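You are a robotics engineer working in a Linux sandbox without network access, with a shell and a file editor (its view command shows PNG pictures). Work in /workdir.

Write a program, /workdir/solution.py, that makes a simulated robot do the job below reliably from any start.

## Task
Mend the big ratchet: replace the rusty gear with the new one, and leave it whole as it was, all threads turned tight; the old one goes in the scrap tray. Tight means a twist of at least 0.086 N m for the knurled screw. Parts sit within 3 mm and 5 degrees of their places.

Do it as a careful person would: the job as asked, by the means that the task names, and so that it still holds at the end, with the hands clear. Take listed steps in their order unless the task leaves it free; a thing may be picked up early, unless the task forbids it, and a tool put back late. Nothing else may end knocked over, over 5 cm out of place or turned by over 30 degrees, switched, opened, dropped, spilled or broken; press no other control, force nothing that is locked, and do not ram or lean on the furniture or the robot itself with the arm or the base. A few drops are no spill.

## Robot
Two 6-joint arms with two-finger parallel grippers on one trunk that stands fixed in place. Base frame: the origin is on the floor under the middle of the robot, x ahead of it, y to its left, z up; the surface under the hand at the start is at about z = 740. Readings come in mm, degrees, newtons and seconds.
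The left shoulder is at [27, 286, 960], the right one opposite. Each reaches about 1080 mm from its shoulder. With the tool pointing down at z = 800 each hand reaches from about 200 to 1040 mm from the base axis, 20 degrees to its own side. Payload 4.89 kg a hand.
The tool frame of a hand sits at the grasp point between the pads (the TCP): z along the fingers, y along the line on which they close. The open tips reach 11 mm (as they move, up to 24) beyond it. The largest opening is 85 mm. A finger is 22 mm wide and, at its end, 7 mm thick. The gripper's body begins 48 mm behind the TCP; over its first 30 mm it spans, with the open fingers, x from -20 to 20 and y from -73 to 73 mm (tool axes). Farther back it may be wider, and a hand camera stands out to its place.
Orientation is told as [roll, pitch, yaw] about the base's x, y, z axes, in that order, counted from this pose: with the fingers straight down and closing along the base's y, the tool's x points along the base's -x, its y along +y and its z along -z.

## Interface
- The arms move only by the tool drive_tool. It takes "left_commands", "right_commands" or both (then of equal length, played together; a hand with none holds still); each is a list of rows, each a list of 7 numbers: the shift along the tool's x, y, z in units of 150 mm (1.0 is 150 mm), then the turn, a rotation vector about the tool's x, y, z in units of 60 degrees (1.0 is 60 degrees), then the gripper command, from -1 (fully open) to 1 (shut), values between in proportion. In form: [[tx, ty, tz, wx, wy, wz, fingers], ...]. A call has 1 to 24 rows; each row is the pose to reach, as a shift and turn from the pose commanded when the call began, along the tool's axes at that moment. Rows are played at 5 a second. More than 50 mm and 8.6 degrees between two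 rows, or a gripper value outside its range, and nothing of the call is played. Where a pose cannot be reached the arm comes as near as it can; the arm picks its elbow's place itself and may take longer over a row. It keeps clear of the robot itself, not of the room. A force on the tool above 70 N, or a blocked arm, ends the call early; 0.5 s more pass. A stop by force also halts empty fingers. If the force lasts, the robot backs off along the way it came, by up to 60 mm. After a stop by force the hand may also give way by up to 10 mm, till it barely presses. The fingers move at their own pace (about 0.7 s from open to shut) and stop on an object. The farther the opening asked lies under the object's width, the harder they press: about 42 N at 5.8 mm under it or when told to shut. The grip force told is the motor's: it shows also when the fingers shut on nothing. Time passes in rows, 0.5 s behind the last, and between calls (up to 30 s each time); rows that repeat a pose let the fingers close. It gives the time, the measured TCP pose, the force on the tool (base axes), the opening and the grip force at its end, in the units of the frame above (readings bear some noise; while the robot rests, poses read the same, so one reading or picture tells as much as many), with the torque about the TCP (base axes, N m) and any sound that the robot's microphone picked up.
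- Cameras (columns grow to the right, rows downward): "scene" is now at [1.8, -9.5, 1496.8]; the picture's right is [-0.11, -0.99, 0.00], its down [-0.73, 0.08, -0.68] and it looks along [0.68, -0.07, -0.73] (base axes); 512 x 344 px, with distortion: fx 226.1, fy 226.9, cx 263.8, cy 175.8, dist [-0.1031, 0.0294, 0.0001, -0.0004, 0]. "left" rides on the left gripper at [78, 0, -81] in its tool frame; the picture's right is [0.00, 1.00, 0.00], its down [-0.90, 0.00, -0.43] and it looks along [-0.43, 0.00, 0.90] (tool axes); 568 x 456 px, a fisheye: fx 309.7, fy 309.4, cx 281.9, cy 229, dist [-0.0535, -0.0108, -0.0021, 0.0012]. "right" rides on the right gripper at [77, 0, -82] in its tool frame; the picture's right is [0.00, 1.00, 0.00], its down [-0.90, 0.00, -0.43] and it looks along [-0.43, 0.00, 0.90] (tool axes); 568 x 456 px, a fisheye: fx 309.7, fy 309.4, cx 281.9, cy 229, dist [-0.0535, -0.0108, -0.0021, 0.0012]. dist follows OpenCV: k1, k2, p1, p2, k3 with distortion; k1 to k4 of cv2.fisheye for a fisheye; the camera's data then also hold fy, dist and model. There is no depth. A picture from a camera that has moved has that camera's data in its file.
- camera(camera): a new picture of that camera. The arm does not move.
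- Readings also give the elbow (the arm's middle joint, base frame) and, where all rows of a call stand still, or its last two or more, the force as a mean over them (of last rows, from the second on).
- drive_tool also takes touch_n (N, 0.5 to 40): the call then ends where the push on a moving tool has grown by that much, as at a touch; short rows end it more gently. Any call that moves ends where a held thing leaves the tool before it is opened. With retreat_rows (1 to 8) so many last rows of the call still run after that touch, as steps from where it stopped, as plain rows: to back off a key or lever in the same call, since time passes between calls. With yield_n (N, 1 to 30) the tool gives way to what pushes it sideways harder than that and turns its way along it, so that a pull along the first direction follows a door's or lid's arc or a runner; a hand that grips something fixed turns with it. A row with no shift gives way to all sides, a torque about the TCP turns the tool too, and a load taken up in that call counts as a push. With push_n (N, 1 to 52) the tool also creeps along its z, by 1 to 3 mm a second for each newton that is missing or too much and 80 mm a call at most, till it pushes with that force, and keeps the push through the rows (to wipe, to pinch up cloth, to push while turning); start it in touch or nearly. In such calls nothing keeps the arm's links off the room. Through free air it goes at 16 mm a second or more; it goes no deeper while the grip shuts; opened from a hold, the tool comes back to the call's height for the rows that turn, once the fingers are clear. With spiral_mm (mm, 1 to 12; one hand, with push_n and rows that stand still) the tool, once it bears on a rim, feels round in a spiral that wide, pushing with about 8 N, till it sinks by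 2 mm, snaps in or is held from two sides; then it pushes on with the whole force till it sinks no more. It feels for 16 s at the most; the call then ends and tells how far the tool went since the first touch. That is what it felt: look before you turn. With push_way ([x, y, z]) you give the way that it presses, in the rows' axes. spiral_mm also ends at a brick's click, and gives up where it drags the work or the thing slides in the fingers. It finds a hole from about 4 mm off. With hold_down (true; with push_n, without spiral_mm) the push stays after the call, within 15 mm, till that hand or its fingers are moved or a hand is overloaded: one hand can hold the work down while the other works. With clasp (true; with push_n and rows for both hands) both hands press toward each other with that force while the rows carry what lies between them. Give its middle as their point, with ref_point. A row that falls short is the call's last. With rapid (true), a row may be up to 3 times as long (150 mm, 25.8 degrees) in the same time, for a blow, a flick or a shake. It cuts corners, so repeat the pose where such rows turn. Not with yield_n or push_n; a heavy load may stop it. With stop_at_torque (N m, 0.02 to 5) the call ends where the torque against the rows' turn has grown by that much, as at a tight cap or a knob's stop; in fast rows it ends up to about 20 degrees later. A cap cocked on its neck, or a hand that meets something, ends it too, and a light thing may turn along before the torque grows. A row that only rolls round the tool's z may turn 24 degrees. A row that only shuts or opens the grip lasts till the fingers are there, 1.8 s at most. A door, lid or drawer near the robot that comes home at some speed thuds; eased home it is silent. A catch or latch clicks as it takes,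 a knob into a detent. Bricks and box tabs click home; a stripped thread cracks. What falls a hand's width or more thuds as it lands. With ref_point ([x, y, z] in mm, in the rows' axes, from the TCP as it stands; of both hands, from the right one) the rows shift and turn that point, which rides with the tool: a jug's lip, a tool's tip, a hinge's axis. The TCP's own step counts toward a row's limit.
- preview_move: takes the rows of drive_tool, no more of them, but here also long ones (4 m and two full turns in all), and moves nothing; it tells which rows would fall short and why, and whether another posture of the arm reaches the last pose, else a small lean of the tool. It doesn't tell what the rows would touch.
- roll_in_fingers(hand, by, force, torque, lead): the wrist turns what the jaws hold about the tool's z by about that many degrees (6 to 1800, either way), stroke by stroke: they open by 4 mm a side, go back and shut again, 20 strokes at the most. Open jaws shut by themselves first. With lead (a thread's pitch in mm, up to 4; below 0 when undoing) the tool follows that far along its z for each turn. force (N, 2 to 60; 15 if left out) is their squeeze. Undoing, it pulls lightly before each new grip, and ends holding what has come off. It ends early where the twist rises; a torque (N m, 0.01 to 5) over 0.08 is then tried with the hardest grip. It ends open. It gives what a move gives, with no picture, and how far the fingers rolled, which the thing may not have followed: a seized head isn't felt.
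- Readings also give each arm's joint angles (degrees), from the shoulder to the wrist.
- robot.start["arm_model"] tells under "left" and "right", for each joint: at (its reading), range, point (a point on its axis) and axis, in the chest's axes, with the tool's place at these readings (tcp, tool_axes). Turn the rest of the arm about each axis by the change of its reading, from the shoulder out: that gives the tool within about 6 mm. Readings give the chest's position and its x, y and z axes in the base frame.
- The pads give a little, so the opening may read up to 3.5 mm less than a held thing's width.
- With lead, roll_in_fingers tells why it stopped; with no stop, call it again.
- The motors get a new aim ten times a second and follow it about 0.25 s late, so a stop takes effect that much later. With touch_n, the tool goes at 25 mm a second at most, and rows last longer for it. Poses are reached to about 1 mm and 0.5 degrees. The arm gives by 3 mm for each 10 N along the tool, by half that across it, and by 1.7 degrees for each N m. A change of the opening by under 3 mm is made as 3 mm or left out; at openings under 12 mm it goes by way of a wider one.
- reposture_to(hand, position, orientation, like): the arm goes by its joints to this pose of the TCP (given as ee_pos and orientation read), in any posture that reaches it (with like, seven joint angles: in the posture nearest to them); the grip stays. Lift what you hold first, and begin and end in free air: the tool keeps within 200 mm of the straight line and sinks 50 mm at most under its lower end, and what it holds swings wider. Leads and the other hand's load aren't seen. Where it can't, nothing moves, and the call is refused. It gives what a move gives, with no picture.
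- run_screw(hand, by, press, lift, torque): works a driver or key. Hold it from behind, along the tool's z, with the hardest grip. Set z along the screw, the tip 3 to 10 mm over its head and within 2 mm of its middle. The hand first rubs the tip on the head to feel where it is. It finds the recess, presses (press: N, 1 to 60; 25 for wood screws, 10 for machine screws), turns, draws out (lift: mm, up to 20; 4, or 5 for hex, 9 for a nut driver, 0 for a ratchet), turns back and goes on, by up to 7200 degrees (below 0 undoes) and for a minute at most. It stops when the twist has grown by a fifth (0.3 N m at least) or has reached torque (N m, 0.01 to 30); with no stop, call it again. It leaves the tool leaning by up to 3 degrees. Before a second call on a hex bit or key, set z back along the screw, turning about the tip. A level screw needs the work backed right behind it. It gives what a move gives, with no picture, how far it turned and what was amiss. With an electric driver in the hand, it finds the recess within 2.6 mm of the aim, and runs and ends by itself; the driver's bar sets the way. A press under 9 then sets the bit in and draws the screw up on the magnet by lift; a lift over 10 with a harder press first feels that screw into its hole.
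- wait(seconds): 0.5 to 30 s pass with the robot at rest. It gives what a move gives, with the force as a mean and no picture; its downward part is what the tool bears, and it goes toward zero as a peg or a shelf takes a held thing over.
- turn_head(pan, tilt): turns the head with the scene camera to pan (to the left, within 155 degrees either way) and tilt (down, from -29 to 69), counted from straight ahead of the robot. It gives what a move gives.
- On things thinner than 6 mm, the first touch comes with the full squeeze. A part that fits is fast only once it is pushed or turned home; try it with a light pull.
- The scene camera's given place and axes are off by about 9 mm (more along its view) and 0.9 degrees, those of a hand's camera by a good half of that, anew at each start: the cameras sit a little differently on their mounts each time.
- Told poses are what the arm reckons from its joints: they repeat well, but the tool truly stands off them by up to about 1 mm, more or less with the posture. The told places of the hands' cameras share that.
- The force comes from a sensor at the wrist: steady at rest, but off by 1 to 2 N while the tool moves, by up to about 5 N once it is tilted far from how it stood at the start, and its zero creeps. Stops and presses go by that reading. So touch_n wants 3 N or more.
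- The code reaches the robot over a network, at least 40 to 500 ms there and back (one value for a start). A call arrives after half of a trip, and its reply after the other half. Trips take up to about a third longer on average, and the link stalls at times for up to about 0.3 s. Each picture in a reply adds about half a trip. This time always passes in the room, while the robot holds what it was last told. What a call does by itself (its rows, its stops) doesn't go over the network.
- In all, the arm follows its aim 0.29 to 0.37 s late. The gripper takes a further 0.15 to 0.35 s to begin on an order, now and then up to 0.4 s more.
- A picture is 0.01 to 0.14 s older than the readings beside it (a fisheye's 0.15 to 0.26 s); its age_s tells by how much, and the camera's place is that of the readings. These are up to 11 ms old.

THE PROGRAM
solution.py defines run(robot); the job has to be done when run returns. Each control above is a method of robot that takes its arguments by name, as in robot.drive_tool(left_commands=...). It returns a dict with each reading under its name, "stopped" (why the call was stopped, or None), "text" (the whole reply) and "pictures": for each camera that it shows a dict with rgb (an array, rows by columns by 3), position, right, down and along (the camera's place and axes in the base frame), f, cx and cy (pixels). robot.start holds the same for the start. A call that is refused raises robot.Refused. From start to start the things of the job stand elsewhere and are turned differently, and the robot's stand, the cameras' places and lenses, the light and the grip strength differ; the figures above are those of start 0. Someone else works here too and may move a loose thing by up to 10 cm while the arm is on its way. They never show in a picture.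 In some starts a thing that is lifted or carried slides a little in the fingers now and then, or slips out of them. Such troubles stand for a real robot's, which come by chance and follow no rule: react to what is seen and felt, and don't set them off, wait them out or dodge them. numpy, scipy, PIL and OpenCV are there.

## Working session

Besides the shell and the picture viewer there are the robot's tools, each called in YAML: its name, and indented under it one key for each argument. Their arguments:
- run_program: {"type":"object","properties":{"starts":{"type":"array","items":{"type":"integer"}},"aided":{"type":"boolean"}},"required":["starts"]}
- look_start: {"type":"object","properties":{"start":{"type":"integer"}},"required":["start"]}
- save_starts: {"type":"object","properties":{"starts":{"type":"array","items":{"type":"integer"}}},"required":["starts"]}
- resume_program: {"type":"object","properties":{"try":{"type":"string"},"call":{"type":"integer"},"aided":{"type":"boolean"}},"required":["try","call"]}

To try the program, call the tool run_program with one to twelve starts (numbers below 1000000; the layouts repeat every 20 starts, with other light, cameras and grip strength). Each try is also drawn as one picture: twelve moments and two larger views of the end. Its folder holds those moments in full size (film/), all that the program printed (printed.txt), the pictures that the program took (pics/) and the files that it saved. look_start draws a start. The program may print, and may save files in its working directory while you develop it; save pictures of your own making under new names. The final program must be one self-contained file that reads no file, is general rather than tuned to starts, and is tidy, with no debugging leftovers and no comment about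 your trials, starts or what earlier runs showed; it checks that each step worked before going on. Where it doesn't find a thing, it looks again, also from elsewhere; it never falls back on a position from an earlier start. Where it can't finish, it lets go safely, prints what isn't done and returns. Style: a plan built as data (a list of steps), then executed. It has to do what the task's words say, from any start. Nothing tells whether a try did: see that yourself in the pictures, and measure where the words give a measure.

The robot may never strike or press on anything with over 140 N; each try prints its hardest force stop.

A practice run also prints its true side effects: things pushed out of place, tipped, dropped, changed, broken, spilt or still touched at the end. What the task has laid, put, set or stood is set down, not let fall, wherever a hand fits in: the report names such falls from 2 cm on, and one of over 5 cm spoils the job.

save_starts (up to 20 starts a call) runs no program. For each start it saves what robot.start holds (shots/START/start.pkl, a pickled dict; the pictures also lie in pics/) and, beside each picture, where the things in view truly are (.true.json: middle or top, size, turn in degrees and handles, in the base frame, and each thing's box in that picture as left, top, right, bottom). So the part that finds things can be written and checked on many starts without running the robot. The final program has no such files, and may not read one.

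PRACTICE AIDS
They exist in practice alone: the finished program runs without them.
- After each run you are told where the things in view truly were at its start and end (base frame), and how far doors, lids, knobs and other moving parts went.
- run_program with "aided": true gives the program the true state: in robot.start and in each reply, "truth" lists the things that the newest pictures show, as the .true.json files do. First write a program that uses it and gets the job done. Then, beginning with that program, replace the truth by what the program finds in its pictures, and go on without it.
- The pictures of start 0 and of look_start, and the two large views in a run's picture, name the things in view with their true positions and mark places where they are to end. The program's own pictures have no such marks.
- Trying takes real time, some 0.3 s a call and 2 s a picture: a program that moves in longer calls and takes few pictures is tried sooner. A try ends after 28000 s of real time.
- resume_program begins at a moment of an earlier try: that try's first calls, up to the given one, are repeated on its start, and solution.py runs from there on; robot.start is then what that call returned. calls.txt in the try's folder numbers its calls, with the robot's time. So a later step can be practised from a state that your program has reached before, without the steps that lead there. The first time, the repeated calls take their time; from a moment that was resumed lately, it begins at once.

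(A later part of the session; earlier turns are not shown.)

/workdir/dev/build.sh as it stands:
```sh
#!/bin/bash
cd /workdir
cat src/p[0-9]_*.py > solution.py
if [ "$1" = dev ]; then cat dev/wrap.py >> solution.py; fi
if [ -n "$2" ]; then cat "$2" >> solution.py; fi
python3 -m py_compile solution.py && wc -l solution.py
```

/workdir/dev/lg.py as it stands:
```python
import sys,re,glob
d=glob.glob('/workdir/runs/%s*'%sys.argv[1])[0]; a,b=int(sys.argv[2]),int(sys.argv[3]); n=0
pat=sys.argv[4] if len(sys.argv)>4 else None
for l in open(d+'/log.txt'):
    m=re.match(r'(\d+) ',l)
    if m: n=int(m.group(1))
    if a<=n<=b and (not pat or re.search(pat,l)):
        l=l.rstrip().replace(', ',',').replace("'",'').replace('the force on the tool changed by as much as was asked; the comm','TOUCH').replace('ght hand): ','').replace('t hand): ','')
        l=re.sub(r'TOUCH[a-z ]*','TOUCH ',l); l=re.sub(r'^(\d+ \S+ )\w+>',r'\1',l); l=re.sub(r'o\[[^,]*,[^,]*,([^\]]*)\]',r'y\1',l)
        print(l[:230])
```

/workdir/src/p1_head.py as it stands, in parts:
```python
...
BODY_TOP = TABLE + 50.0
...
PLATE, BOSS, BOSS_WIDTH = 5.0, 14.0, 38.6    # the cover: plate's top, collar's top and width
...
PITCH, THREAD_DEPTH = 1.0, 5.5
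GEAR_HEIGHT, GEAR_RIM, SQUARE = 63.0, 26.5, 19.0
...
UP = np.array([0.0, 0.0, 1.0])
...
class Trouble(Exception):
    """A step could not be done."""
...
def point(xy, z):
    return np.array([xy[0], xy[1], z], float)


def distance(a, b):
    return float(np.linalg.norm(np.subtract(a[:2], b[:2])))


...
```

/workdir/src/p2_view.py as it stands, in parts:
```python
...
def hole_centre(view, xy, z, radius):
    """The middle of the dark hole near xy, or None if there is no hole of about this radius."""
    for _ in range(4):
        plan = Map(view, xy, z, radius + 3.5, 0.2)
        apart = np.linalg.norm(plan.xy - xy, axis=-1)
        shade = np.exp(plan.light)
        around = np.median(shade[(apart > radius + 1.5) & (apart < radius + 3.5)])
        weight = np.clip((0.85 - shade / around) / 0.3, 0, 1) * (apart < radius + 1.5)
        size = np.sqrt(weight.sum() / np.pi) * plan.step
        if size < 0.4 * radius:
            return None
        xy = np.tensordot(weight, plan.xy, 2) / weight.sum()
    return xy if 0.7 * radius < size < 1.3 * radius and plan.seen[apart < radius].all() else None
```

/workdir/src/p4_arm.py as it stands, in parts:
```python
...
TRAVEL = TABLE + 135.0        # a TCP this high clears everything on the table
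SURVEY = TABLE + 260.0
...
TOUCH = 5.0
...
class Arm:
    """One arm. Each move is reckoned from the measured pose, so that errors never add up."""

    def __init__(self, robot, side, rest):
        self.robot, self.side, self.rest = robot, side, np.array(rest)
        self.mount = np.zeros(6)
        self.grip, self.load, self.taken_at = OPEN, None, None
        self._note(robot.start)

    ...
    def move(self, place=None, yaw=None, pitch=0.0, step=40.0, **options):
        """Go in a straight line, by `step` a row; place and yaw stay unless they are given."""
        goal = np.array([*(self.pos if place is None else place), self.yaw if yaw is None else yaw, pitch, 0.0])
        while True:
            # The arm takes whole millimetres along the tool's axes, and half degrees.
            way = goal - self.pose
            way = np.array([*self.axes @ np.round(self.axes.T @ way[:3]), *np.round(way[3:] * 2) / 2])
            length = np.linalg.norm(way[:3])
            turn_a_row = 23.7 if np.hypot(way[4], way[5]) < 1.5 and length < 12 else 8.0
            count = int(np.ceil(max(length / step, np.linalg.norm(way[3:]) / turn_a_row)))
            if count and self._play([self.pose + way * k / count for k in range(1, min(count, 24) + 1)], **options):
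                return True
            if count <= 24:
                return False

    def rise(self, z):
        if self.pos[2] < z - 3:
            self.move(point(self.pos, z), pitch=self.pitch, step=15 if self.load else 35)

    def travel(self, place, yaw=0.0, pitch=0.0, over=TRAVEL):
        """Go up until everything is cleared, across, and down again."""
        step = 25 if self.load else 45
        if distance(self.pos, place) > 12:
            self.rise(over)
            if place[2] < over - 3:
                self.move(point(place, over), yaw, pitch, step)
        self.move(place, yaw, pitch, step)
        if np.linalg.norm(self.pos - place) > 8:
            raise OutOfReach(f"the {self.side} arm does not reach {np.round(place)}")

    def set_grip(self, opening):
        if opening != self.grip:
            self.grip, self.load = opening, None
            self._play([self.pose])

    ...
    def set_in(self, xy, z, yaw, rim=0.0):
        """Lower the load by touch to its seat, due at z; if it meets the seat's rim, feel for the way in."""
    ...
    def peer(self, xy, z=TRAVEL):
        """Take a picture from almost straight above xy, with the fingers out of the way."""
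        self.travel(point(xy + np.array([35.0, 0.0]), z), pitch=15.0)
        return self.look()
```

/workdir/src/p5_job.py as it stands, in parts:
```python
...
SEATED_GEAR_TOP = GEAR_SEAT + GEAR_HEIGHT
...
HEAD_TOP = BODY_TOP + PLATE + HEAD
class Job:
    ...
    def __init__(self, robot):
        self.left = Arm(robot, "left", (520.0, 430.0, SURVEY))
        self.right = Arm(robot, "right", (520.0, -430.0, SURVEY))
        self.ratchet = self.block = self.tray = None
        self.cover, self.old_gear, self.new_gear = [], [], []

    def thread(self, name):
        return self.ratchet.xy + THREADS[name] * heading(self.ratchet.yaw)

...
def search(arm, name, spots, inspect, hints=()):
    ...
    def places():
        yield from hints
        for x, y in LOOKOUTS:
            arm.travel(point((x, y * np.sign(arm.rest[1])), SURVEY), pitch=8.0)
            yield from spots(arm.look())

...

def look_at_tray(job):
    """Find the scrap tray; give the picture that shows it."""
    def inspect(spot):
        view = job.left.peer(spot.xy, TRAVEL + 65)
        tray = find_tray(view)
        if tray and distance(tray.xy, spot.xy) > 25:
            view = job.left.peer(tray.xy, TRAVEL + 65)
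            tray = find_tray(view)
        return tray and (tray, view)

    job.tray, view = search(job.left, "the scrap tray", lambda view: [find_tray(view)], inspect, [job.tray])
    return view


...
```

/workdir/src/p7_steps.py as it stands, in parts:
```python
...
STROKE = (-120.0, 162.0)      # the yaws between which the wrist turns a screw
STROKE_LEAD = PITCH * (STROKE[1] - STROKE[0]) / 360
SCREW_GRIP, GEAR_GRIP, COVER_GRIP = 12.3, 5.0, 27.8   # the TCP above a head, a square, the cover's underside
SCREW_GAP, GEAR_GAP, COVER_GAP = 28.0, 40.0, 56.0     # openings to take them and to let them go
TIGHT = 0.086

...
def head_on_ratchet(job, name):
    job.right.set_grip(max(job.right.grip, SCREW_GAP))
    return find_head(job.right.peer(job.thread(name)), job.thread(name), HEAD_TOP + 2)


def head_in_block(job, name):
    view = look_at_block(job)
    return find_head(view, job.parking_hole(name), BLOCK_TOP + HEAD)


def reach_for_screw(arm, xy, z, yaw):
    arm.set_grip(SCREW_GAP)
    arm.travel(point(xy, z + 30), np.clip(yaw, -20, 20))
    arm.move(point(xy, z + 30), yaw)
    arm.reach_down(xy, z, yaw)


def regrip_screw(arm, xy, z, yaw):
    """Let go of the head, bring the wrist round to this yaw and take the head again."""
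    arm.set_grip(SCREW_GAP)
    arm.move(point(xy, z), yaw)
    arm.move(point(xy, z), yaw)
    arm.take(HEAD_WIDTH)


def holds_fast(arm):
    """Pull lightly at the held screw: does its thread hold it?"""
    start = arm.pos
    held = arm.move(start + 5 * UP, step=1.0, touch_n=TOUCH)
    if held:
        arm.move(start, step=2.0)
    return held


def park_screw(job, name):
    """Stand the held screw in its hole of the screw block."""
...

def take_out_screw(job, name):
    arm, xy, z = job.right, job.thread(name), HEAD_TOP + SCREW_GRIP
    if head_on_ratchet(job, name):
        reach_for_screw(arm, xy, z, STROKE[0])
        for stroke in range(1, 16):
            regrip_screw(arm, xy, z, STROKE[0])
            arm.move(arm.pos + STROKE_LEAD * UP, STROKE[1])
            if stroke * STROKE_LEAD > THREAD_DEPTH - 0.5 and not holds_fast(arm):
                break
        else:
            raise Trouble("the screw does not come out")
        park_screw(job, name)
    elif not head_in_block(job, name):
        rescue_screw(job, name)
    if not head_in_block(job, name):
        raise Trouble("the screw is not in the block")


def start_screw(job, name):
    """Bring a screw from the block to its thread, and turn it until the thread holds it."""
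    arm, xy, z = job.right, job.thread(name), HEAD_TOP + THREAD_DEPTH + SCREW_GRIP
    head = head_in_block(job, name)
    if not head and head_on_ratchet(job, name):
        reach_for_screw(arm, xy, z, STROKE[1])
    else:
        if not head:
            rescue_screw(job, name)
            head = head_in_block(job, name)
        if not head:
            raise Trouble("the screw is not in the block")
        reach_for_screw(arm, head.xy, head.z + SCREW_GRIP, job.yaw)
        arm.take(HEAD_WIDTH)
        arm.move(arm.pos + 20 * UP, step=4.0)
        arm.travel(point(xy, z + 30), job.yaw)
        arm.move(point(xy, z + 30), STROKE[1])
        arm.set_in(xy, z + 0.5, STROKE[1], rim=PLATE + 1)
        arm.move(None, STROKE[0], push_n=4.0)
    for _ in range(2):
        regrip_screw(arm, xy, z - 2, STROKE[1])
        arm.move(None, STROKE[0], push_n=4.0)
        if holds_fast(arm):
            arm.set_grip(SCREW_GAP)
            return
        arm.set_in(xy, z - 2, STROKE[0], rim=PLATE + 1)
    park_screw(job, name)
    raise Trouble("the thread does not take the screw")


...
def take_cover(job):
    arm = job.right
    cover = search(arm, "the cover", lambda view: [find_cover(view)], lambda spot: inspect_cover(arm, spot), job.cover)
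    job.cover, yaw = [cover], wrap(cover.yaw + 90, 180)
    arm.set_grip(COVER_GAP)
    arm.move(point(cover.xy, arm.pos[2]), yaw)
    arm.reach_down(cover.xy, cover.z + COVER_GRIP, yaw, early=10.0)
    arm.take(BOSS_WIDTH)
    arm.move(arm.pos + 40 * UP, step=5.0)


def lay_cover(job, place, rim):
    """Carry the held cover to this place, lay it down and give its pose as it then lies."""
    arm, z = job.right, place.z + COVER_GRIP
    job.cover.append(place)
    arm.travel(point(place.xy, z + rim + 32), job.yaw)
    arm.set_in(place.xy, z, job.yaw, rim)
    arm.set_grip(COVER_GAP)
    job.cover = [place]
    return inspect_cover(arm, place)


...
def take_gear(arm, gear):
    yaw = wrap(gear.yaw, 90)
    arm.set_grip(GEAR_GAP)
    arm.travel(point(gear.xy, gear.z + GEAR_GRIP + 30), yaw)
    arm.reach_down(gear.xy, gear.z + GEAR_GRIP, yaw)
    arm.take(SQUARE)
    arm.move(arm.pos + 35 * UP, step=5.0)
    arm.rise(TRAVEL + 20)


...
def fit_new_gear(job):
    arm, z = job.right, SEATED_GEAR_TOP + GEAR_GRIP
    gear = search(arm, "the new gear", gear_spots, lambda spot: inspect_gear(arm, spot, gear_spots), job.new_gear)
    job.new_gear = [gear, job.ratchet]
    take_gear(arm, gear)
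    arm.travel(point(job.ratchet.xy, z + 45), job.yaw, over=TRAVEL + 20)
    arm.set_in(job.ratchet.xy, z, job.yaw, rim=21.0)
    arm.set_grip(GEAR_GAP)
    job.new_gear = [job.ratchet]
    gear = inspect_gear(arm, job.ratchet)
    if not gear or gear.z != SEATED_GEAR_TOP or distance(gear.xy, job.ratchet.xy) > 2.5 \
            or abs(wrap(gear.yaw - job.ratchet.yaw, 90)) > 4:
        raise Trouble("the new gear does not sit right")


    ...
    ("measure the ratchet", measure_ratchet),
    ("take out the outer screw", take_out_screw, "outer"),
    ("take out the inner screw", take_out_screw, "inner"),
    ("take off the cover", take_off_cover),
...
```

View /workdir/pics/m.png

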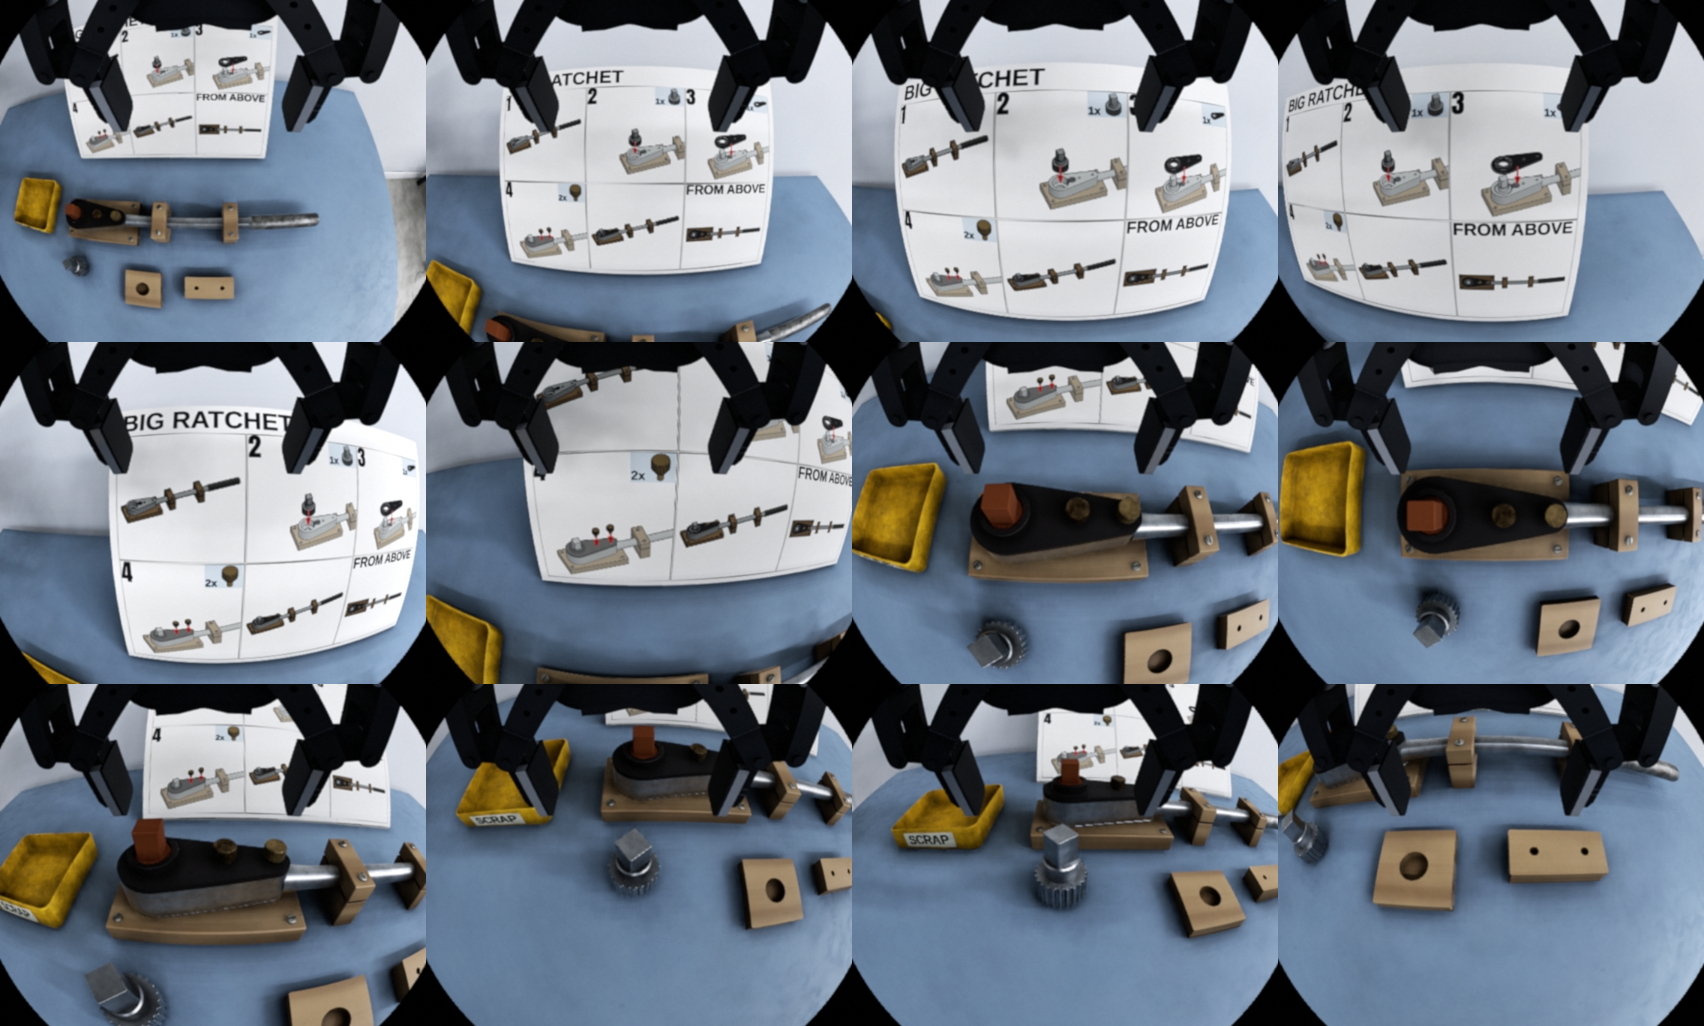

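```bash
cd /workdir && cp -r src src_A && python3 - <<'E'
import re
p='src/p4_arm.py'; s=open(p).read()
s=s.replace("""            length = np.linalg.norm(way[:3])
            turn_a_row = 23.7 if np.hypot(way[4], way[5]) < 1.5 and length < 12 else 8.0
            count = int(np.ceil(max(length / step, np.linalg.norm(way[3:]) / turn_a_row)))
""","""            length, tilt, turn = np.linalg.norm(way[:3]), np.linalg.norm(way[4:]), np.linalg.norm(way[3:])
            rows = min(turn / 8.0, max(turn / 23.7, length / 0.4, tilt / 0.2))     # a pure roll may go faster
            count = int(np.ceil(max(rows, length / step)))
""")
s=s.replace("""    def travel(self, place, yaw=0.0, pitch=0.0, over=TRAVEL):""","""    def travel(self, place, yaw=0.0, pitch=0.0, over=TRAVEL, within=8.0):""")
s=s.replace("np.linalg.norm(self.pos - place) > 8:\n            raise OutOfReach","np.linalg.norm(self.pos - place) > within:\n            raise OutOfReach")
s=s.replace("""        self.travel(point(xy + np.array([35.0, 0.0]), z), pitch=15.0)
""","""        pitch = np.clip((815 - distance(xy, self.shoulder) - 0.7 * (z - TRAVEL)) / 5, 0.0, 15.0)   # less at full stretch
        self.travel(point(xy + np.array([35.0, 0.0]), z), pitch=pitch, within=40.0)
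""")
s=s.replace("""    def __init__(self, robot, side, rest):
        self.robot, self.side, self.rest = robot, side, np.array(rest)
""","""    def __init__(self, robot, side):
        self.robot, self.side, self.sign = robot, side, 1 if side == "left" else -1
        self.shoulder, self.rest = (27.0, 286.0 * self.sign), point((520.0, 430.0 * self.sign), SURVEY)
""")
open(p,'w').write(s)
p='src/p5_job.py'; s=open(p).read()
s=s.replace("""        self.left = Arm(robot, "left", (520.0, 430.0, SURVEY))
        self.right = Arm(robot, "right", (520.0, -430.0, SURVEY))
""","""        self.left, self.right = Arm(robot, "left"), Arm(robot, "right")
""")
s=s.replace("arm.travel(point((x, y * np.sign(arm.rest[1])), SURVEY), pitch=8.0)","arm.travel(point((x, y * arm.sign), SURVEY), pitch=8.0, within=80.0)")
open(p,'w').write(s)
p='src/p7_steps.py'; s=open(p).read()
a=s.index("def take_out_screw"); b=s.index("def start_screw")
s=s[:a]+'''def undo_screw(job, name):
    """Turn a screw out of its thread, and leave it standing in the cover."""
    arm, xy, z = job.right, job.thread(name), HEAD_TOP + SCREW_GRIP
    reach_for_screw(arm, xy, z, STROKE[0])
    for stroke in range(1, 16):
        regrip_screw(arm, xy, z, STROKE[0])
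        arm.move(arm.pos + STROKE_LEAD * UP, STROKE[1])
        if stroke * STROKE_LEAD > THREAD_DEPTH + 0.5 and not holds_fast(arm):
            arm.set_grip(SCREW_GAP)
            return
    raise Trouble("the screw does not come out")


'''+s[b:]
s=s.replace('''    held = arm.move(start + 5 * UP, step=1.0, touch_n=TOUCH)
    if held:
        arm.move(start, step=2.0)
    return held''','''    held = arm.move(start + 4 * UP, step=1.0, touch_n=TOUCH)
    arm.move(start, step=2.0)
    return held''')
s=s.replace('''    head = head_in_block(job, name)
    if not head and head_on_ratchet(job, name):
        reach_for_screw(arm, xy, z, STROKE[1])
    else:
        if not head:''','''    if head_on_ratchet(job, name):
        reach_for_screw(arm, xy, z - 2, STROKE[1])
    else:
        head = head_in_block(job, name)
        if not head:''')
s=s.replace("for _ in range(2):\n        regrip_screw(arm, xy, z - 2","for _ in range(4):\n        regrip_screw(arm, xy, z - 2")
s=s.replace("""        arm.set_in(xy, z - 2, STROKE[0], rim=PLATE + 1)
    park_screw(job, name)
""","")
s=s.replace("HEAD_TOP + 2)","HEAD_TOP + THREAD_DEPTH)")
s=s.replace('''    ("take out the outer screw", take_out_screw, "outer"),
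    ("take out the inner screw", take_out_screw, "inner"),''','''    ("undo the outer screw", undo_screw, "outer"),
    ("undo the inner screw", undo_screw, "inner"),''')
s=s.replace("""    arm.move(arm.pos + 40 * UP, step=5.0)
""","""    if arm.move(arm.pos + 16 * UP, step=3.0, touch_n=TOUCH + 7):
        raise Trouble("something holds the cover down")
""")
s=s.replace("    arm.travel(point(place.xy, z + rim + 32), job.yaw)\n","    arm.travel(point(place.xy, z + rim + 32), job.yaw, over=SEATED_GEAR_TOP + COVER_GRIP + 8)\n")
s=s.replace("12.3, 5.0, 27.8","12.3, 5.0, 27.8").replace("28.0, 40.0, 56.0 ","28.0, 40.0, 52.0 ")
s=s.replace("""    arm.move(arm.pos + 35 * UP, step=5.0)
    arm.rise(TRAVEL + 20)
""","""    arm.move(arm.pos + 30 * UP, step=5.0)
""")
s=s.replace("""        look_at_tray(job)
        arm.travel(point(job.tray.xy, z + 40))""","""        arm.travel(point(job.tray.xy, z + 40), over=GEAR_CARRY)""")
s=s.replace("arm.travel(point(job.ratchet.xy, z + 45), job.yaw, over=TRAVEL + 20)","arm.travel(point(job.ratchet.xy, GEAR_CARRY), job.yaw, over=GEAR_CARRY)")
s=s.replace("TIGHT = 0.086","GEAR_CARRY = BODY_TOP + GEAR_HEIGHT + GEAR_GRIP + 10\nTIGHT = 0.086")
open(p,'w').write(s)
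E
dev/build.sh dev
```

```text
974 solution.py
```

run_program:
  starts: [4,16,23,25,30,31]
  aided: true

```text
start 4: the program ran to its end; ended at 652 s after 393 calls; force stops 0; side effects: none; picture: runs/019_start4/film.png
truly, at the start (base frame, mm): new gear middle [579.0, -31.0, 771.0], turned 129.0 degrees; ratchet cover middle [680.0, -77.0, 797.0], turned -90.0 degrees; knurled screw middle [680.0, -93.0, 796.0], turned -90.0 degrees; knurled screw middle [680.0, -130.0, 796.0], turned -90.0 degrees; rusty gear middle [680.0, -40.0, 794.0], turned -90.0 degrees; scrap top [698.0, 128.0, 744.0], turned -92.0 degrees; scrap tray middle [698.0, 128.0, 756.0], turned -92.0 degrees; screw block middle [565.0, -290.0, 750.0], turned -90.0 degrees; leaflet middle [921.0, -196.0, 873.0], turned -90.0 degrees; gear block middle [555.0, -170.0, 746.0], turned -90.0 degrees
truly, at the end (base frame, mm): new gear middle [680.0, -39.0, 794.0], turned 99.0 degrees; ratchet cover middle [680.0, -76.0, 797.0], turned -89.0 degrees; knurled screw middle [680.0, -93.0, 796.0], turned -166.0 degrees; knurled screw middle [680.0, -130.0, 796.0], turned -155.0 degrees; rusty gear middle [696.0, 128.0, 775.0], turned -90.0 degrees; scrap top [698.0, 128.0, 744.0], turned -92.0 degrees; screw block middle [565.0, -290.0, 750.0], turned -90.0 degrees; gear block middle [555.0, -170.0, 746.0], turned -90.0 degrees; scrap tray middle [698.0, 128.0, 756.0], turned -92.0 degrees
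The ratchet is mended, and the rusty gear is in the scrap tray.
calls 393

start 16: the program ran to its end; ended at 683 s after 398 calls; force stops 0; side effects: none; picture: runs/019_start16/film.png
truly, at the start (base frame, mm): new gear middle [598.0, 14.0, 771.0], turned 7.0 degrees; ratchet cover middle [780.0, -27.0, 797.0], turned -90.0 degrees; knurled screw middle [780.0, -43.0, 796.0], turned -90.0 degrees; knurled screw middle [780.0, -80.0, 796.0], turned -90.0 degrees; rusty gear middle [780.0, 10.0, 794.0], turned -90.0 degrees; scrap top [688.0, 188.0, 744.0], turned -71.0 degrees; screw block middle [665.0, -240.0, 750.0], turned -90.0 degrees; scrap tray middle [688.0, 188.0, 756.0], turned -71.0 degrees; gear block middle [655.0, -120.0, 746.0], turned -90.0 degrees
truly, at the end (base frame, mm): new gear middle [780.0, 10.0, 795.0], turned 1.0 degrees; ratchet cover middle [780.0, -27.0, 797.0], turned -90.0 degrees; knurled screw middle [780.0, -43.0, 796.0], turned -163.0 degrees; knurled screw middle [780.0, -80.0, 796.0], turned -166.0 degrees; rusty gear middle [689.0, 188.0, 775.0], turned -90.0 degrees; scrap top [688.0, 188.0, 744.0], turned -71.0 degrees; screw block middle [665.0, -240.0, 750.0], turned -90.0 degrees; scrap tray middle [688.0, 188.0, 756.0], turned -71.0 degrees; gear block middle [655.0, -120.0, 746.0], turned -90.0 degrees
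The ratchet is mended, and the rusty gear is in the scrap tray.
calls 398

start 23: the program ran to its end; ended at 603 s after 391 calls; force stops 0; side effects: none; picture: runs/019_start23/film.png
truly, at the start (base frame, mm): new gear middle [614.0, -13.0, 771.0], turned 1.0 degrees; ratchet cover middle [730.0, -27.0, 797.0], turned -90.0 degrees; knurled screw middle [730.0, -43.0, 796.0], turned -90.0 degrees; knurled screw middle [730.0, -80.0, 796.0], turned -90.0 degrees; rusty gear middle [730.0, 10.0, 794.0], turned -90.0 degrees; scrap top [703.0, 225.0, 744.0], turned -98.0 degrees; screw block middle [615.0, -240.0, 750.0], turned -90.0 degrees; gear block middle [605.0, -120.0, 746.0], turned -90.0 degrees; scrap tray middle [703.0, 225.0, 756.0], turned -98.0 degrees; leaflet middle [948.0, -44.0, 873.0], turned -96.0 degrees
truly, at the end (base frame, mm): new gear middle [730.0, 10.0, 795.0], turned 1.0 degrees; ratchet cover middle [729.0, -27.0, 797.0], turned -90.0 degrees; knurled screw middle [730.0, -43.0, 796.0], turned -165.0 degrees; knurled screw middle [730.0, -80.0, 796.0], turned -165.0 degrees; rusty gear middle [703.0, 226.0, 775.0], turned -90.0 degrees; scrap top [703.0, 225.0, 744.0], turned -98.0 degrees; screw block middle [615.0, -240.0, 750.0], turned -90.0 degrees; scrap tray middle [703.0, 225.0, 756.0], turned -98.0 degrees; gear block middle [605.0, -120.0, 746.0], turned -90.0 degrees
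The ratchet is mended, and the rusty gear is in the scrap tray.
calls 391

start 25: the program ran to its end; ended at 619 s after 404 calls; force stops 0; side effects: none; picture: runs/019_start25/film.png
truly, at the start (base frame, mm): new gear middle [711.0, -86.0, 771.0], turned 59.0 degrees; ratchet cover middle [630.0, -27.0, 797.0], turned -90.0 degrees; knurled screw middle [630.0, -43.0, 796.0], turned -90.0 degrees; knurled screw middle [630.0, -80.0, 796.0], turned -90.0 degrees; rusty gear middle [630.0, 10.0, 794.0], turned -90.0 degrees; scrap top [691.0, 234.0, 744.0], turned -94.0 degrees; scrap tray middle [691.0, 234.0, 756.0], turned -94.0 degrees; screw block middle [515.0, -240.0, 750.0], turned -90.0 degrees; gear block middle [505.0, -120.0, 746.0], turned -90.0 degrees; leaflet middle [860.0, -102.0, 873.0], turned -91.0 degrees
truly, at the end (base frame, mm): new gear middle [630.0, 10.0, 795.0], turned 92.0 degrees; ratchet cover middle [630.0, -28.0, 797.0], turned -90.0 degrees; knurled screw middle [630.0, -43.0, 796.0], turned -167.0 degrees; knurled screw middle [630.0, -80.0, 796.0], turned -151.0 degrees; rusty gear middle [695.0, 235.0, 775.0], turned -90.0 degrees; scrap top [691.0, 234.0, 744.0], turned -94.0 degrees; screw block middle [515.0, -240.0, 750.0], turned -90.0 degrees; scrap tray middle [691.0, 234.0, 756.0], turned -94.0 degrees; gear block middle [505.0, -120.0, 746.0], turned -90.0 degrees
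The ratchet is mended, and the rusty gear is in the scrap tray.
calls 404

start 30: the program ran to its end; ended at 668 s after 388 calls; force stops 0; side effects: none; picture: runs/019_start30/film.png
truly, at the start (base frame, mm): new gear middle [714.0, -142.0, 771.0], turned -35.0 degrees; ratchet cover middle [630.0, -77.0, 797.0], turned -90.0 degrees; knurled screw middle [630.0, -93.0, 796.0], turned -90.0 degrees; knurled screw middle [630.0, -130.0, 796.0], turned -90.0 degrees; rusty gear middle [630.0, -40.0, 794.0], turned -90.0 degrees; scrap top [655.0, 191.0, 744.0], turned -125.0 degrees; screw block middle [515.0, -290.0, 750.0], turned -90.0 degrees; scrap tray middle [655.0, 191.0, 756.0], turned -125.0 degrees; gear block middle [505.0, -170.0, 746.0], turned -90.0 degrees; leaflet middle [886.0, -139.0, 873.0], turned -91.0 degrees
truly, at the end (base frame, mm): new gear middle [630.0, -40.0, 795.0], turned 0.0 degrees; ratchet cover middle [630.0, -77.0, 797.0], turned -90.0 degrees; knurled screw middle [630.0, -93.0, 796.0], turned -165.0 degrees; knurled screw middle [630.0, -130.0, 796.0], turned -167.0 degrees; rusty gear middle [656.0, 189.0, 775.0], turned -90.0 degrees; scrap top [655.0, 191.0, 744.0], turned -125.0 degrees; screw block middle [515.0, -290.0, 750.0], turned -90.0 degrees; gear block middle [505.0, -170.0, 746.0], turned -90.0 degrees; scrap tray middle [655.0, 191.0, 756.0], turned -125.0 degrees
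The ratchet is mended, and the rusty gear is in the scrap tray.
calls 388

start 31: the program ran to its end; ended at 698 s after 394 calls; force stops 0; side effects: none; picture: runs/019_start31/film.png
truly, at the start (base frame, mm): new gear middle [470.0, -58.0, 771.0], turned -131.0 degrees; ratchet cover middle [730.0, 23.0, 797.0], turned -90.0 degrees; knurled screw middle [730.0, 7.0, 796.0], turned -90.0 degrees; knurled screw middle [730.0, -30.0, 796.0], turned -90.0 degrees; rusty gear middle [730.0, 60.0, 794.0], turned -90.0 degrees; scrap top [735.0, 244.0, 744.0], turned -99.0 degrees; screw block middle [615.0, -190.0, 750.0], turned -90.0 degrees; gear block middle [605.0, -70.0, 746.0], turned -90.0 degrees; scrap tray middle [735.0, 244.0, 756.0], turned -99.0 degrees; leaflet middle [975.0, -116.0, 873.0], turned -101.0 degrees
truly, at the end (base frame, mm): new gear middle [730.0, 60.0, 795.0], turned -89.0 degrees; ratchet cover middle [731.0, 23.0, 797.0], turned -90.0 degrees; knurled screw middle [730.0, 7.0, 796.0], turned -163.0 degrees; knurled screw middle [730.0, -30.0, 796.0], turned -169.0 degrees; rusty gear middle [734.0, 245.0, 775.0], turned -90.0 degrees; scrap top [735.0, 244.0, 744.0], turned -99.0 degrees; screw block middle [615.0, -190.0, 750.0], turned -90.0 degrees; scrap tray middle [735.0, 244.0, 756.0], turned -99.0 degrees; gear block middle [605.0, -70.0, 746.0], turned -90.0 degrees
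The ratchet is mended, and the rusty gear is in the scrap tray.
calls 394
```

```bash
cd /workdir; for s in 4 16 23 25 30 31; do echo "== $s"; python3 dev/lg.py 019_start$s/ 0 999 'tighten_screw r|stop_at' 2>/dev/null | awk '{print}' | grep -E 'torque grew|tighten_screw r [12] ' | sed -E 's/.* y([-0-9.]+) F.* T([-0-9.]+) op[0-9.]+\/([0-9.]+)(.*)/\2(\3)/' | tr '\n' ' '; echo; done; python3 dev/lg.py 019_start4 0 999 'new gear|cover [0-9]'
```

```text
== 4

== 16

== 23

== 25

== 30

== 31

149 251.5 take_cover>take>set_grip r 1 p[679.7,-39.4,817.4] y0.1 F[0.9,0.0,0.0] T0.0 op38.4/36.8  [cover 680 -76 797 y-90 t0]
150 253.4 take_cover r 6{touch_n: 12.0} p[679.4,-39.0,832.6] y0.1 F[0.0,0.1,-2.9] T-0.03 op38.4/36.4  [cover 680 -76 812 y-90 t0] [screw1 680 -92 811 y5 t0] [screw2 680 -129 811 y16 t0] [rusty gear 680 -39 795 y-90 t0]
151 254.6 lay_cover>rise r 2 p[679.4,-39.0,862.1] y0.1 F[0.0,-0.2,-3.2] T-0.02 op38.4/36.8  [cover 680 -76 841 y-90 t0] [screw1 680 -92 841 y5 t0] [screw2 680 -129 841 y16 t0]
152 256.9 lay_cover r 8 p[506.4,-2.8,861.3] y0.1 F[0.2,-0.1,-2.9] T-0.01 op38.4/36.7  [cover 507 -40 841 y-90 t0] [screw1 507 -56 840 y5 t0] [screw2 507 -93 840 y16 t0]
153 258.3 lay_cover r 3 p[507.0,-3.7,799.8] y0.1 F[-0.1,0.1,-2.5] T-0.01 op38.4/36.4  [cover 507 -40 779 y-90 t1] [screw1 508 -56 778 y5 t1] [screw2 507 -94 778 y16 t1]
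154 260.4 lay_cover>set_in r 7{touch_n: 5.0} p[506.7,-3.5,773.9] y0.1 F[-0.2,0.3,-2.1] T0.01 op38.4/36.3  [cover 507 -40 753 y-90 t0] [screw1 508 -56 753 y5 t0] [screw2 508 -94 753 y16 t0]
155 261.6 lay_cover>set_in r 2{touch_n: 5.0} p[507.1,-3.6,771.3] y0.1 F[0.2,0.1,-2.2] T-0.01 op38.4/37.0  [cover 507 -40 750 y-90 t1] [screw1 508 -56 752 y5 t0] [screw2 507 -93 752 y16 t0]
156 263.1 lay_cover>set_in r 6{touch_n: 5.0} p[507.3,-3.0,767.8] y0.1 F[-0.3,-0.1,-1.7] T-0.02 op38.4/36.3  (rithe force on the tool changed by as much as was asked; the  [cover 508 -40 747 y-90 t0]
228 354.9 take_gear>take>set_grip r 1 p[577.7,-31.9,808.0] y39.0 F[0.3,-0.2,0.0] T-0.02 op18.9/36.5  [new gear 579 -31 772 y129 t0]
229 356.8 take_gear r 6 p[578.2,-31.6,837.5] y39.0 F[0.1,0.1,-3.7] T-0.02 op18.9/36.4  [new gear 579 -31 801 y129 t1]
230 358.4 rise r 3 p[578.0,-31.5,867.6] y39.0 F[0.2,0.0,-3.8] T-0.02 op18.9/36.9  [new gear 579 -31 831 y129 t0]
231 360.3 fit_new_gear r 5 p[679.6,-39.3,867.2] y0.6 F[0.0,0.1,-3.9] T-0.01 op18.9/36.8  [new gear 680 -39 831 y90 t1]
232 361.6 set_in r 3{touch_n: 5.0} p[679.9,-39.8,858.5] y0.2 F[0.2,0.3,-3.4] T-0.01 op18.9/36.9  [new gear 681 -40 822 y90 t0]
233 362.8 set_in r 2{touch_n: 5.0} p[679.7,-39.7,855.6] y0.2 F[-0.2,0.2,-3.3] T-0.02 op18.9/36.6  [new gear 681 -40 819 y90 t0]
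234 364.4 set_in r 17{touch_n: 5.0} p[680.1,-39.8,850.6] y0.2 F[0.3,-0.1,-3.9] T-0.01 op18.9/36.4  (rithe force on the tool changed by as much as was asked; the  [new gear 681 -40 814 y90 t0]
235 372.2 set_in r 3{push_n: 6.0,spiral_mm: 3.0} p[679.0,-41.6,831.1] y0.7 F[0.6,0.7,-3.1] T-0.01 op18.9/37.2  (riit sank and bears again,or is held from two sides; the com [new gear 680 -41 795 y91 t1]
236 373.5 set_grip r 1 p[679.0,-41.6,831.1] y0.7 F[0.3,0.1,-0.1] T-0.02 op40.3/0.1  [new gear 680 -40 795 y90 t0]
259 402.7 take_cover r 6{touch_n: 12.0} p[506.6,-3.0,783.2] y0.2 F[0.1,0.2,-3.0] T-0.01 op38.4/36.7  [cover 507 -40 763 y-90 t0] [screw1 508 -56 762 y5 t0] [screw2 508 -93 762 y16 t0]
260 404.6 lay_cover>rise r 6 p[506.7,-2.9,862.1] y0.2 F[0.3,0.2,-3.4] T-0.01 op38.4/36.9  [cover 507 -40 842 y-90 t0] [screw1 508 -56 841 y5 t0] [screw2 508 -94 841 y16 t0]
261 407.1 lay_cover r 8 p[680.4,-39.3,860.9] y0.2 F[0.0,0.1,-2.8] T-0.02 op38.4/36.6  [cover 681 -76 841 y-90 t0] [screw1 682 -92 840 y5 t0] [screw2 681 -130 840 y16 t0]
262 409.2 lay_cover>set_in r 7{touch_n: 5.0} p[678.8,-38.9,836.5] y0.2 F[0.3,0.1,-2.6] T-0.01 op38.4/36.4  [cover 680 -76 816 y-90 t0] [screw1 680 -92 816 y5 t0] [screw2 680 -129 816 y16 t0]
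263 410.6 lay_cover>set_in r 3{touch_n: 5.0} p[680.1,-40.1,832.0] y0.2 F[0.0,0.0,-2.8] T-0.01 op38.4/36.6  [cover 681 -77 812 y-90 t0] [screw1 681 -93 811 y5 t0] [screw2 681 -130 811 y16 t0]
264 412.2 lay_cover>set_in r 12{touch_n: 5.0} p[679.7,-40.1,828.5] y0.2 F[-0.7,0.3,-2.4] T-0.01 op38.4/36.2  (rithe force on the tool changed by as much as was asked; the  [new gear 680 -40 794 y90 t0] [cover 681 -77 808 y-90 t0] 
265 430.6 lay_cover>set_in r 3{push_n: 6.0,spiral_mm: 3.0} p[678.6,-38.8,817.2] y1.7 F[0.4,-9.3,5.0] T-0.52 op38.8/36.9  [new gear 680 -39 795 y99 t0] [cover 680 -76 797 y-89 t0] [screw1 680 -93 802 y5 t0] [screw2 680 -130 802 y16
266 432.3 lay_cover>set_grip r 1 p[678.6,-39.0,817.2] y1.7 F[0.2,0.1,-0.1] T-0.01 op52.1/0.0  [new gear 680 -39 794 y99 t0]
```

```bash
cd /workdir && for s in 4 16 23 25 30 31; do echo "== $s"; python3 dev/lg.py 019_start$s 0 999 'tighten_screw r' | grep -E 'torque grew|tighten_screw r [12] ' | sed -E 's/.* y([-0-9.]+) F.* T([-0-9.]+) op[0-9.]+\/([0-9.]+)(.*)/\2(\3)/' | tr '\n' ' '; echo; grep -c spiral runs/019_start$s/log.txt; done; python3 dev/lg.py 019_start25 285 345 | cut -c1-200
```

```text
== 4
-0.13(36.5) 0.16(36.9) 0.16(36.8) 0.12(36.6) 0.11(37.1) 0.18(36.9) 0.1(37.2) 0.14(36.7) -0.15(36.7) 0.14(37.1) 0.08(36.9) 0.17(37.2) 0.15(37.0) 0.07(37.1) 0.15(37.1) 0.15(36.8) 
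2
== 16
-0.14(30.7) 0.21(30.9) 0.12(31.2) 0.19(31.0) 0.17(30.9) 0.12(30.5) 0.21(31.0) 0.18(30.6) -0.09(30.3) 0.19(30.6) 0.14(31.1) 0.22(30.6) 0.15(30.4) 0.13(30.8) 0.17(30.9) 0.14(30.0) 
0
== 23
-0.07(38.6) 0.08(38.7) 0.2(38.8) 0.13(38.6) 0.11(39.0) 0.17(38.6) 0.16(38.9) -0.06(39.3) 0.12(39.1) 0.13(39.0) 0.14(38.7) 0.13(38.6) 0.2(38.7) 0.16(38.9) 
0
== 25
-0.05(30.6) 0.18(30.7) 0.16(30.9) 0.1(30.0) 0.16(31.2) 0.15(30.8) 0.1(30.5) 0.16(30.1) -0.06(30.5) 0.12(30.7) 0.08(30.1) 0.15(31.2) 0.14(31.1) 0.08(31.1) 0.13(30.8) 0.15(31.0) 
1
== 30
-0.1(35.6) 0.16(35.6) 0.12(36.1) 0.16(36.0) 0.15(35.7) 0.09(36.0) 0.22(36.2) 0.18(35.6) -0.02(36.2) 0.11(35.3) 0.16(35.7) 0.18(36.0) 0.14(35.5) 0.1(36.3) 0.19(35.8) 0.16(35.5) 
1
== 31
-0.08(42.1) 0.19(41.9) 0.11(42.3) 0.13(42.1) 0.09(42.0) 0.11(42.3) 0.15(42.0) 0.18(42.3) -0.08(42.2) 0.14(42.0) 0.12(42.4) 0.17(41.4) 0.12(41.6) 0.11(41.8) 0.24(42.4) 0.13(41.3) 
0
285 424.4 head_on_ratchet>peer>rise r 1 p[631.9,-42.3,874.9] y0.0 F[0.0,0.3,-0.4] T-0.01 op85.1/0.1
286 425.4 head_on_ratchet>peer r 2 p[665.2,-43.6,874.6] y0.0 F[-0.7,0.0,-0.4] T-0.02 op85.1/0.0
288 426.5 head_on_ratchet>peer r camera p[665.4,-43.7,874.5] y-0.1 F[-0.4,-0.1,-0.9] T-0.02 op85.1/0.1
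      fit find_head n26: 630.46 -43.75 yaw 0.00 z 814.5 score 0.48
289 428.3 reach_for_screw>set_grip r 1 p[665.4,-43.7,874.5] y-0.1 F[-0.1,0.2,-0.7] T0.0 op28.0/0.2
290 429.7 reach_for_screw r 4 p[630.5,-43.7,875.0] y19.6 F[-0.3,-0.1,-0.9] T-0.01 op28.0/0.1
291 430.6 reach_for_screw r 1 p[630.1,-43.2,855.1] y20.1 F[0.1,0.5,0.0] T0.0 op28.0/0.0
292 432.4 reach_for_screw r 6 p[629.9,-43.4,854.8] y162.4 F[-0.1,0.2,-0.4] T0.0 op28.0/0.1
293 433.3 reach_for_screw>reach_down r 1 p[630.1,-43.4,849.8] y161.7 F[-0.3,0.3,0.0] T0.02 op28.0/0.1
294 435.2 reach_for_screw>reach_down r 6{touch_n: 8.0} p[629.7,-43.5,825.2] y162.2 F[0.0,0.3,0.6] T0.0 op28.0/0.0
295 436.0 reach_for_screw>reach_down r 1 p[630.8,-43.4,825.2] y162.2 F[0.2,0.2,0.3] T0.01 op28.0/0.0
296 436.9 regrip_screw r 1 p[630.8,-44.0,825.3] y162.2 F[-0.3,2.0,-0.3] T-0.01 op27.5/0.0
297 437.7 regrip_screw r 1 p[630.9,-43.1,824.3] y162.2 F[0.0,0.3,-0.2] T0.01 op28.0/0.0
298 439.0 regrip_screw>take>set_grip r 1 p[630.8,-43.3,824.4] y162.2 F[0.2,-0.7,-0.4] T0.01 op16.8/30.6
299 442.5 start_screw r 12{push_n: 4.0} p[630.6,-42.5,823.6] y-120.0 F[0.1,-0.4,4.1] T0.0 op16.8/30.5  [screw1 630 -43 801 y81 t0]
300 444.2 holds_fast r 4{touch_n: 5.0} p[630.6,-42.5,823.6] y-119.7 F[0.2,-0.6,-0.7] T0.0 op16.8/30.8  (rithe force on the tool changed by as much as was asked; the  [screw1 630 -43 801 y82 t0]
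301 445.5 set_grip r 1 p[630.6,-42.5,823.6] y-119.7 F[0.4,0.2,-0.6] T0.0 op28.5/0.1
302 446.5 head_on_ratchet>peer>rise r 2 p[630.0,-42.6,874.7] y-119.7 F[0.4,0.4,-0.4] T-0.01 op28.5/0.0
303 450.5 head_on_ratchet>peer r 16 p[665.3,-80.2,874.4] y-0.1 F[0.2,0.5,-0.3] T0.01 op28.5/0.1
305 451.6 head_on_ratchet>peer r camera p[665.3,-80.2,874.7] y-0.2 F[-0.1,0.6,0.1] T0.01 op28.5/0.0
      fit find_head n26: 630.62 -80.37 yaw 0.00 z 814.5 score 0.64
306 453.3 reach_for_screw r 4 p[630.2,-80.0,875.0] y19.9 F[0.6,0.6,-0.3] T0.01 op28.5/0.0
307 454.2 reach_for_screw r 1 p[630.5,-79.8,854.8] y19.8 F[-0.1,0.5,0.1] T0.01 op28.5/0.1
308 456.0 reach_for_screw r 6 p[630.5,-79.9,854.7] y161.8 F[0.1,0.5,0.0] T0.01 op28.5/0.0
309 456.9 reach_for_screw>reach_down r 1 p[630.4,-80.0,849.7] y161.6 F[0.1,1.0,-0.5] T0.01 op28.5/0.0
310 458.5 reach_for_screw>reach_down r 5{touch_n: 8.0} p[630.1,-80.2,824.5] y162.1 F[0.2,-0.4,0.5] T0.01 op28.5/0.0
311 459.8 regrip_screw>take>set_grip r 1 p[630.2,-80.1,824.6] y162.1 F[0.9,-0.1,0.1] T0.01 op16.8/30.6
312 463.3 start_screw r 12{push_n: 4.0} p[629.9,-80.2,824.0] y-119.9 F[-0.8,0.3,4.7] T0.0 op16.8/30.5  [screw2 630 -80 801 y97 t0]
313 464.8 holds_fast r 4{touch_n: 5.0} p[629.9,-80.2,824.1] y-119.6 F[0.6,0.6,-3.8] T-0.03 op16.8/31.0  [screw2 630 -80 801 y98 t0]
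314 466.1 regrip_screw>set_grip r 1 p[630.1,-80.3,826.0] y-119.6 F[-0.1,0.1,0.0] T0.0 op28.5/0.0
315 469.1 regrip_screw r 12 p[630.0,-80.2,825.1] y161.9 F[-0.1,0.1,-0.5] T-0.01 op28.5/0.0  [screw1 630 -43 801 y78 t0]
316 470.0 regrip_screw r 1 p[630.1,-80.2,825.4] y161.7 F[-0.3,0.2,-0.7] T-0.01 op28.5/0.1
317 471.2 regrip_screw>take>set_grip r 1 p[630.1,-80.3,825.3] y161.7 F[-0.4,-0.2,-0.6] T-0.02 op16.8/30.9
318 474.8 start_screw r 12{push_n: 4.0} p[630.2,-80.0,824.6] y-119.9 F[-0.3,0.2,2.0] T0.01 op16.8/30.8  [screw2 630 -80 800 y176 t0]
319 476.5 holds_fast r 4{touch_n: 5.0} p[630.2,-80.0,824.6] y-119.6 F[-0.4,0.2,-0.4] T-0.01 op16.8/30.8  (rithe force on the tool changed by as much as was asked; the
320 477.7 set_grip r 1 p[630.2,-80.0,824.6] y-119.6 F[0.3,0.5,-0.2] T-0.02 op28.5/0.1
321 480.8 regrip_screw r 12 p[630.2,-80.0,822.5] y162.0 F[0.2,0.7,-0.5] T0.0 op28.5/0.0  [screw1 630 -43 801 y75 t0]
322 482.2 regrip_screw>take>set_grip r 1 p[630.2,-80.1,822.5] y161.9 F[-0.6,0.1,-0.6] T0.0 op16.8/31.2
323 485.3 tighten_screw r 12{stop_at_torque: 0.08} p[630.1,-80.1,821.3] y-120.1 F[0.5,-0.1,-0.3] T-0.01 op16.8/30.9  [screw2 630 -80 800 y-106 t0]
324 486.4 regrip_screw>set_grip r 1 p[630.1,-80.1,821.4] y-120.1 F[0.2,0.1,-0.3] T0.0 op28.5/0.0
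325 489.4 regrip_screw r 12 p[630.4,-79.8,822.9] y162.0 F[-0.1,-0.3,-0.3] T0.01 op28.5/0.1  [screw1 630 -43 801 y73 t0]
326 490.3 regrip_screw r 1 p[630.2,-80.2,821.8] y161.7 F[0.2,0.1,-0.5] T0.0 op28.5/0.0
327 491.5 regrip_screw>take>set_grip r 1 p[630.2,-80.4,821.8] y161.7 F[-0.3,-0.7,-0.3] T0.0 op16.8/31.4
328 494.6 tighten_screw r 12{stop_at_torque: 0.08} p[630.2,-80.1,821.1] y-119.9 F[0.0,0.3,-0.3] T0.01 op16.8/30.6  [screw2 630 -80 799 y-27 t0]
329 496.3 regrip_screw>set_grip r 1 p[630.2,-80.1,821.1] y-119.8 F[-0.4,-0.1,-0.2] T0.0 op28.5/0.1
330 499.3 regrip_screw r 12 p[630.3,-80.2,821.3] y162.2 F[0.0,0.0,0.0] T0.01 op28.5/0.0  [screw1 630 -43 801 y71 t0]
331 500.2 regrip_screw r 1 p[629.9,-80.0,822.4] y162.0 F[-0.4,0.0,-0.1] T0.0 op28.5/0.0
332 501.4 regrip_screw>take>set_grip r 1 p[629.9,-80.2,822.4] y162.5 F[0.2,-0.4,0.2] T0.02 op16.8/30.4
333 504.5 tighten_screw r 12{stop_at_torque: 0.08} p[630.1,-80.2,821.6] y-120.3 F[-0.1,0.1,-0.3] T0.0 op16.8/31.3  [screw2 630 -80 798 y50 t0]
334 505.8 regrip_screw>set_grip r 1 p[630.1,-80.2,821.7] y-120.3 F[-0.1,0.7,-0.1] T0.0 op28.5/0.0
335 508.8 regrip_screw r 12 p[630.0,-80.4,822.5] y162.5 F[0.3,-0.1,-0.2] T0.01 op28.5/0.0
336 509.7 regrip_screw r 1 p[630.1,-80.5,822.5] y161.8 F[0.3,0.2,-0.2] T0.02 op28.5/0.1
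337 511.1 regrip_screw>take>set_grip r 1 p[630.2,-80.2,822.5] y161.8 F[0.0,0.2,-0.2] T0.02 op16.8/30.6
338 514.2 tighten_screw r 12{stop_at_torque: 0.08} p[630.1,-80.2,822.1] y-120.3 F[0.0,0.4,-0.4] T-0.01 op16.8/30.5  [screw2 630 -80 797 y128 t0]
339 515.5 regrip_screw>set_grip r 1 p[630.1,-80.2,822.1] y-120.3 F[0.2,0.0,-0.4] T0.0 op27.5/0.0
340 518.5 regrip_screw r 12 p[630.2,-80.3,822.2] y162.5 F[0.4,-0.1,-0.4] T0.0 op27.5/0.0
341 519.4 regrip_screw r 1 p[630.3,-80.3,822.2] y161.8 F[0.2,-0.5,0.3] T0.01 op27.5/0.0
342 520.8 regrip_screw>take>set_grip r 1 p[630.3,-80.4,822.3] y161.8 F[0.1,-0.2,0.3] T0.0 op16.8/31.4
343 524.0 tighten_screw r 12{stop_at_torque: 0.08} p[630.2,-79.8,821.0] y-107.2 F[0.5,-0.2,0.7] T-0.05 op16.8/30.6 2 (rithe torque grew by the amount asked; the commanded pose is [screw2 630 -80 796 y
344 525.3 regrip_screw>set_grip r 1 p[630.2,-79.8,821.1] y-107.1 F[0.1,-0.1,-0.1] T0.0 op27.5/0.1
345 527.1 regrip_screw r 5 p[630.2,-79.8,821.3] y0.0 F[0.0,0.1,-0.4] T0.0 op27.5/0.1
```

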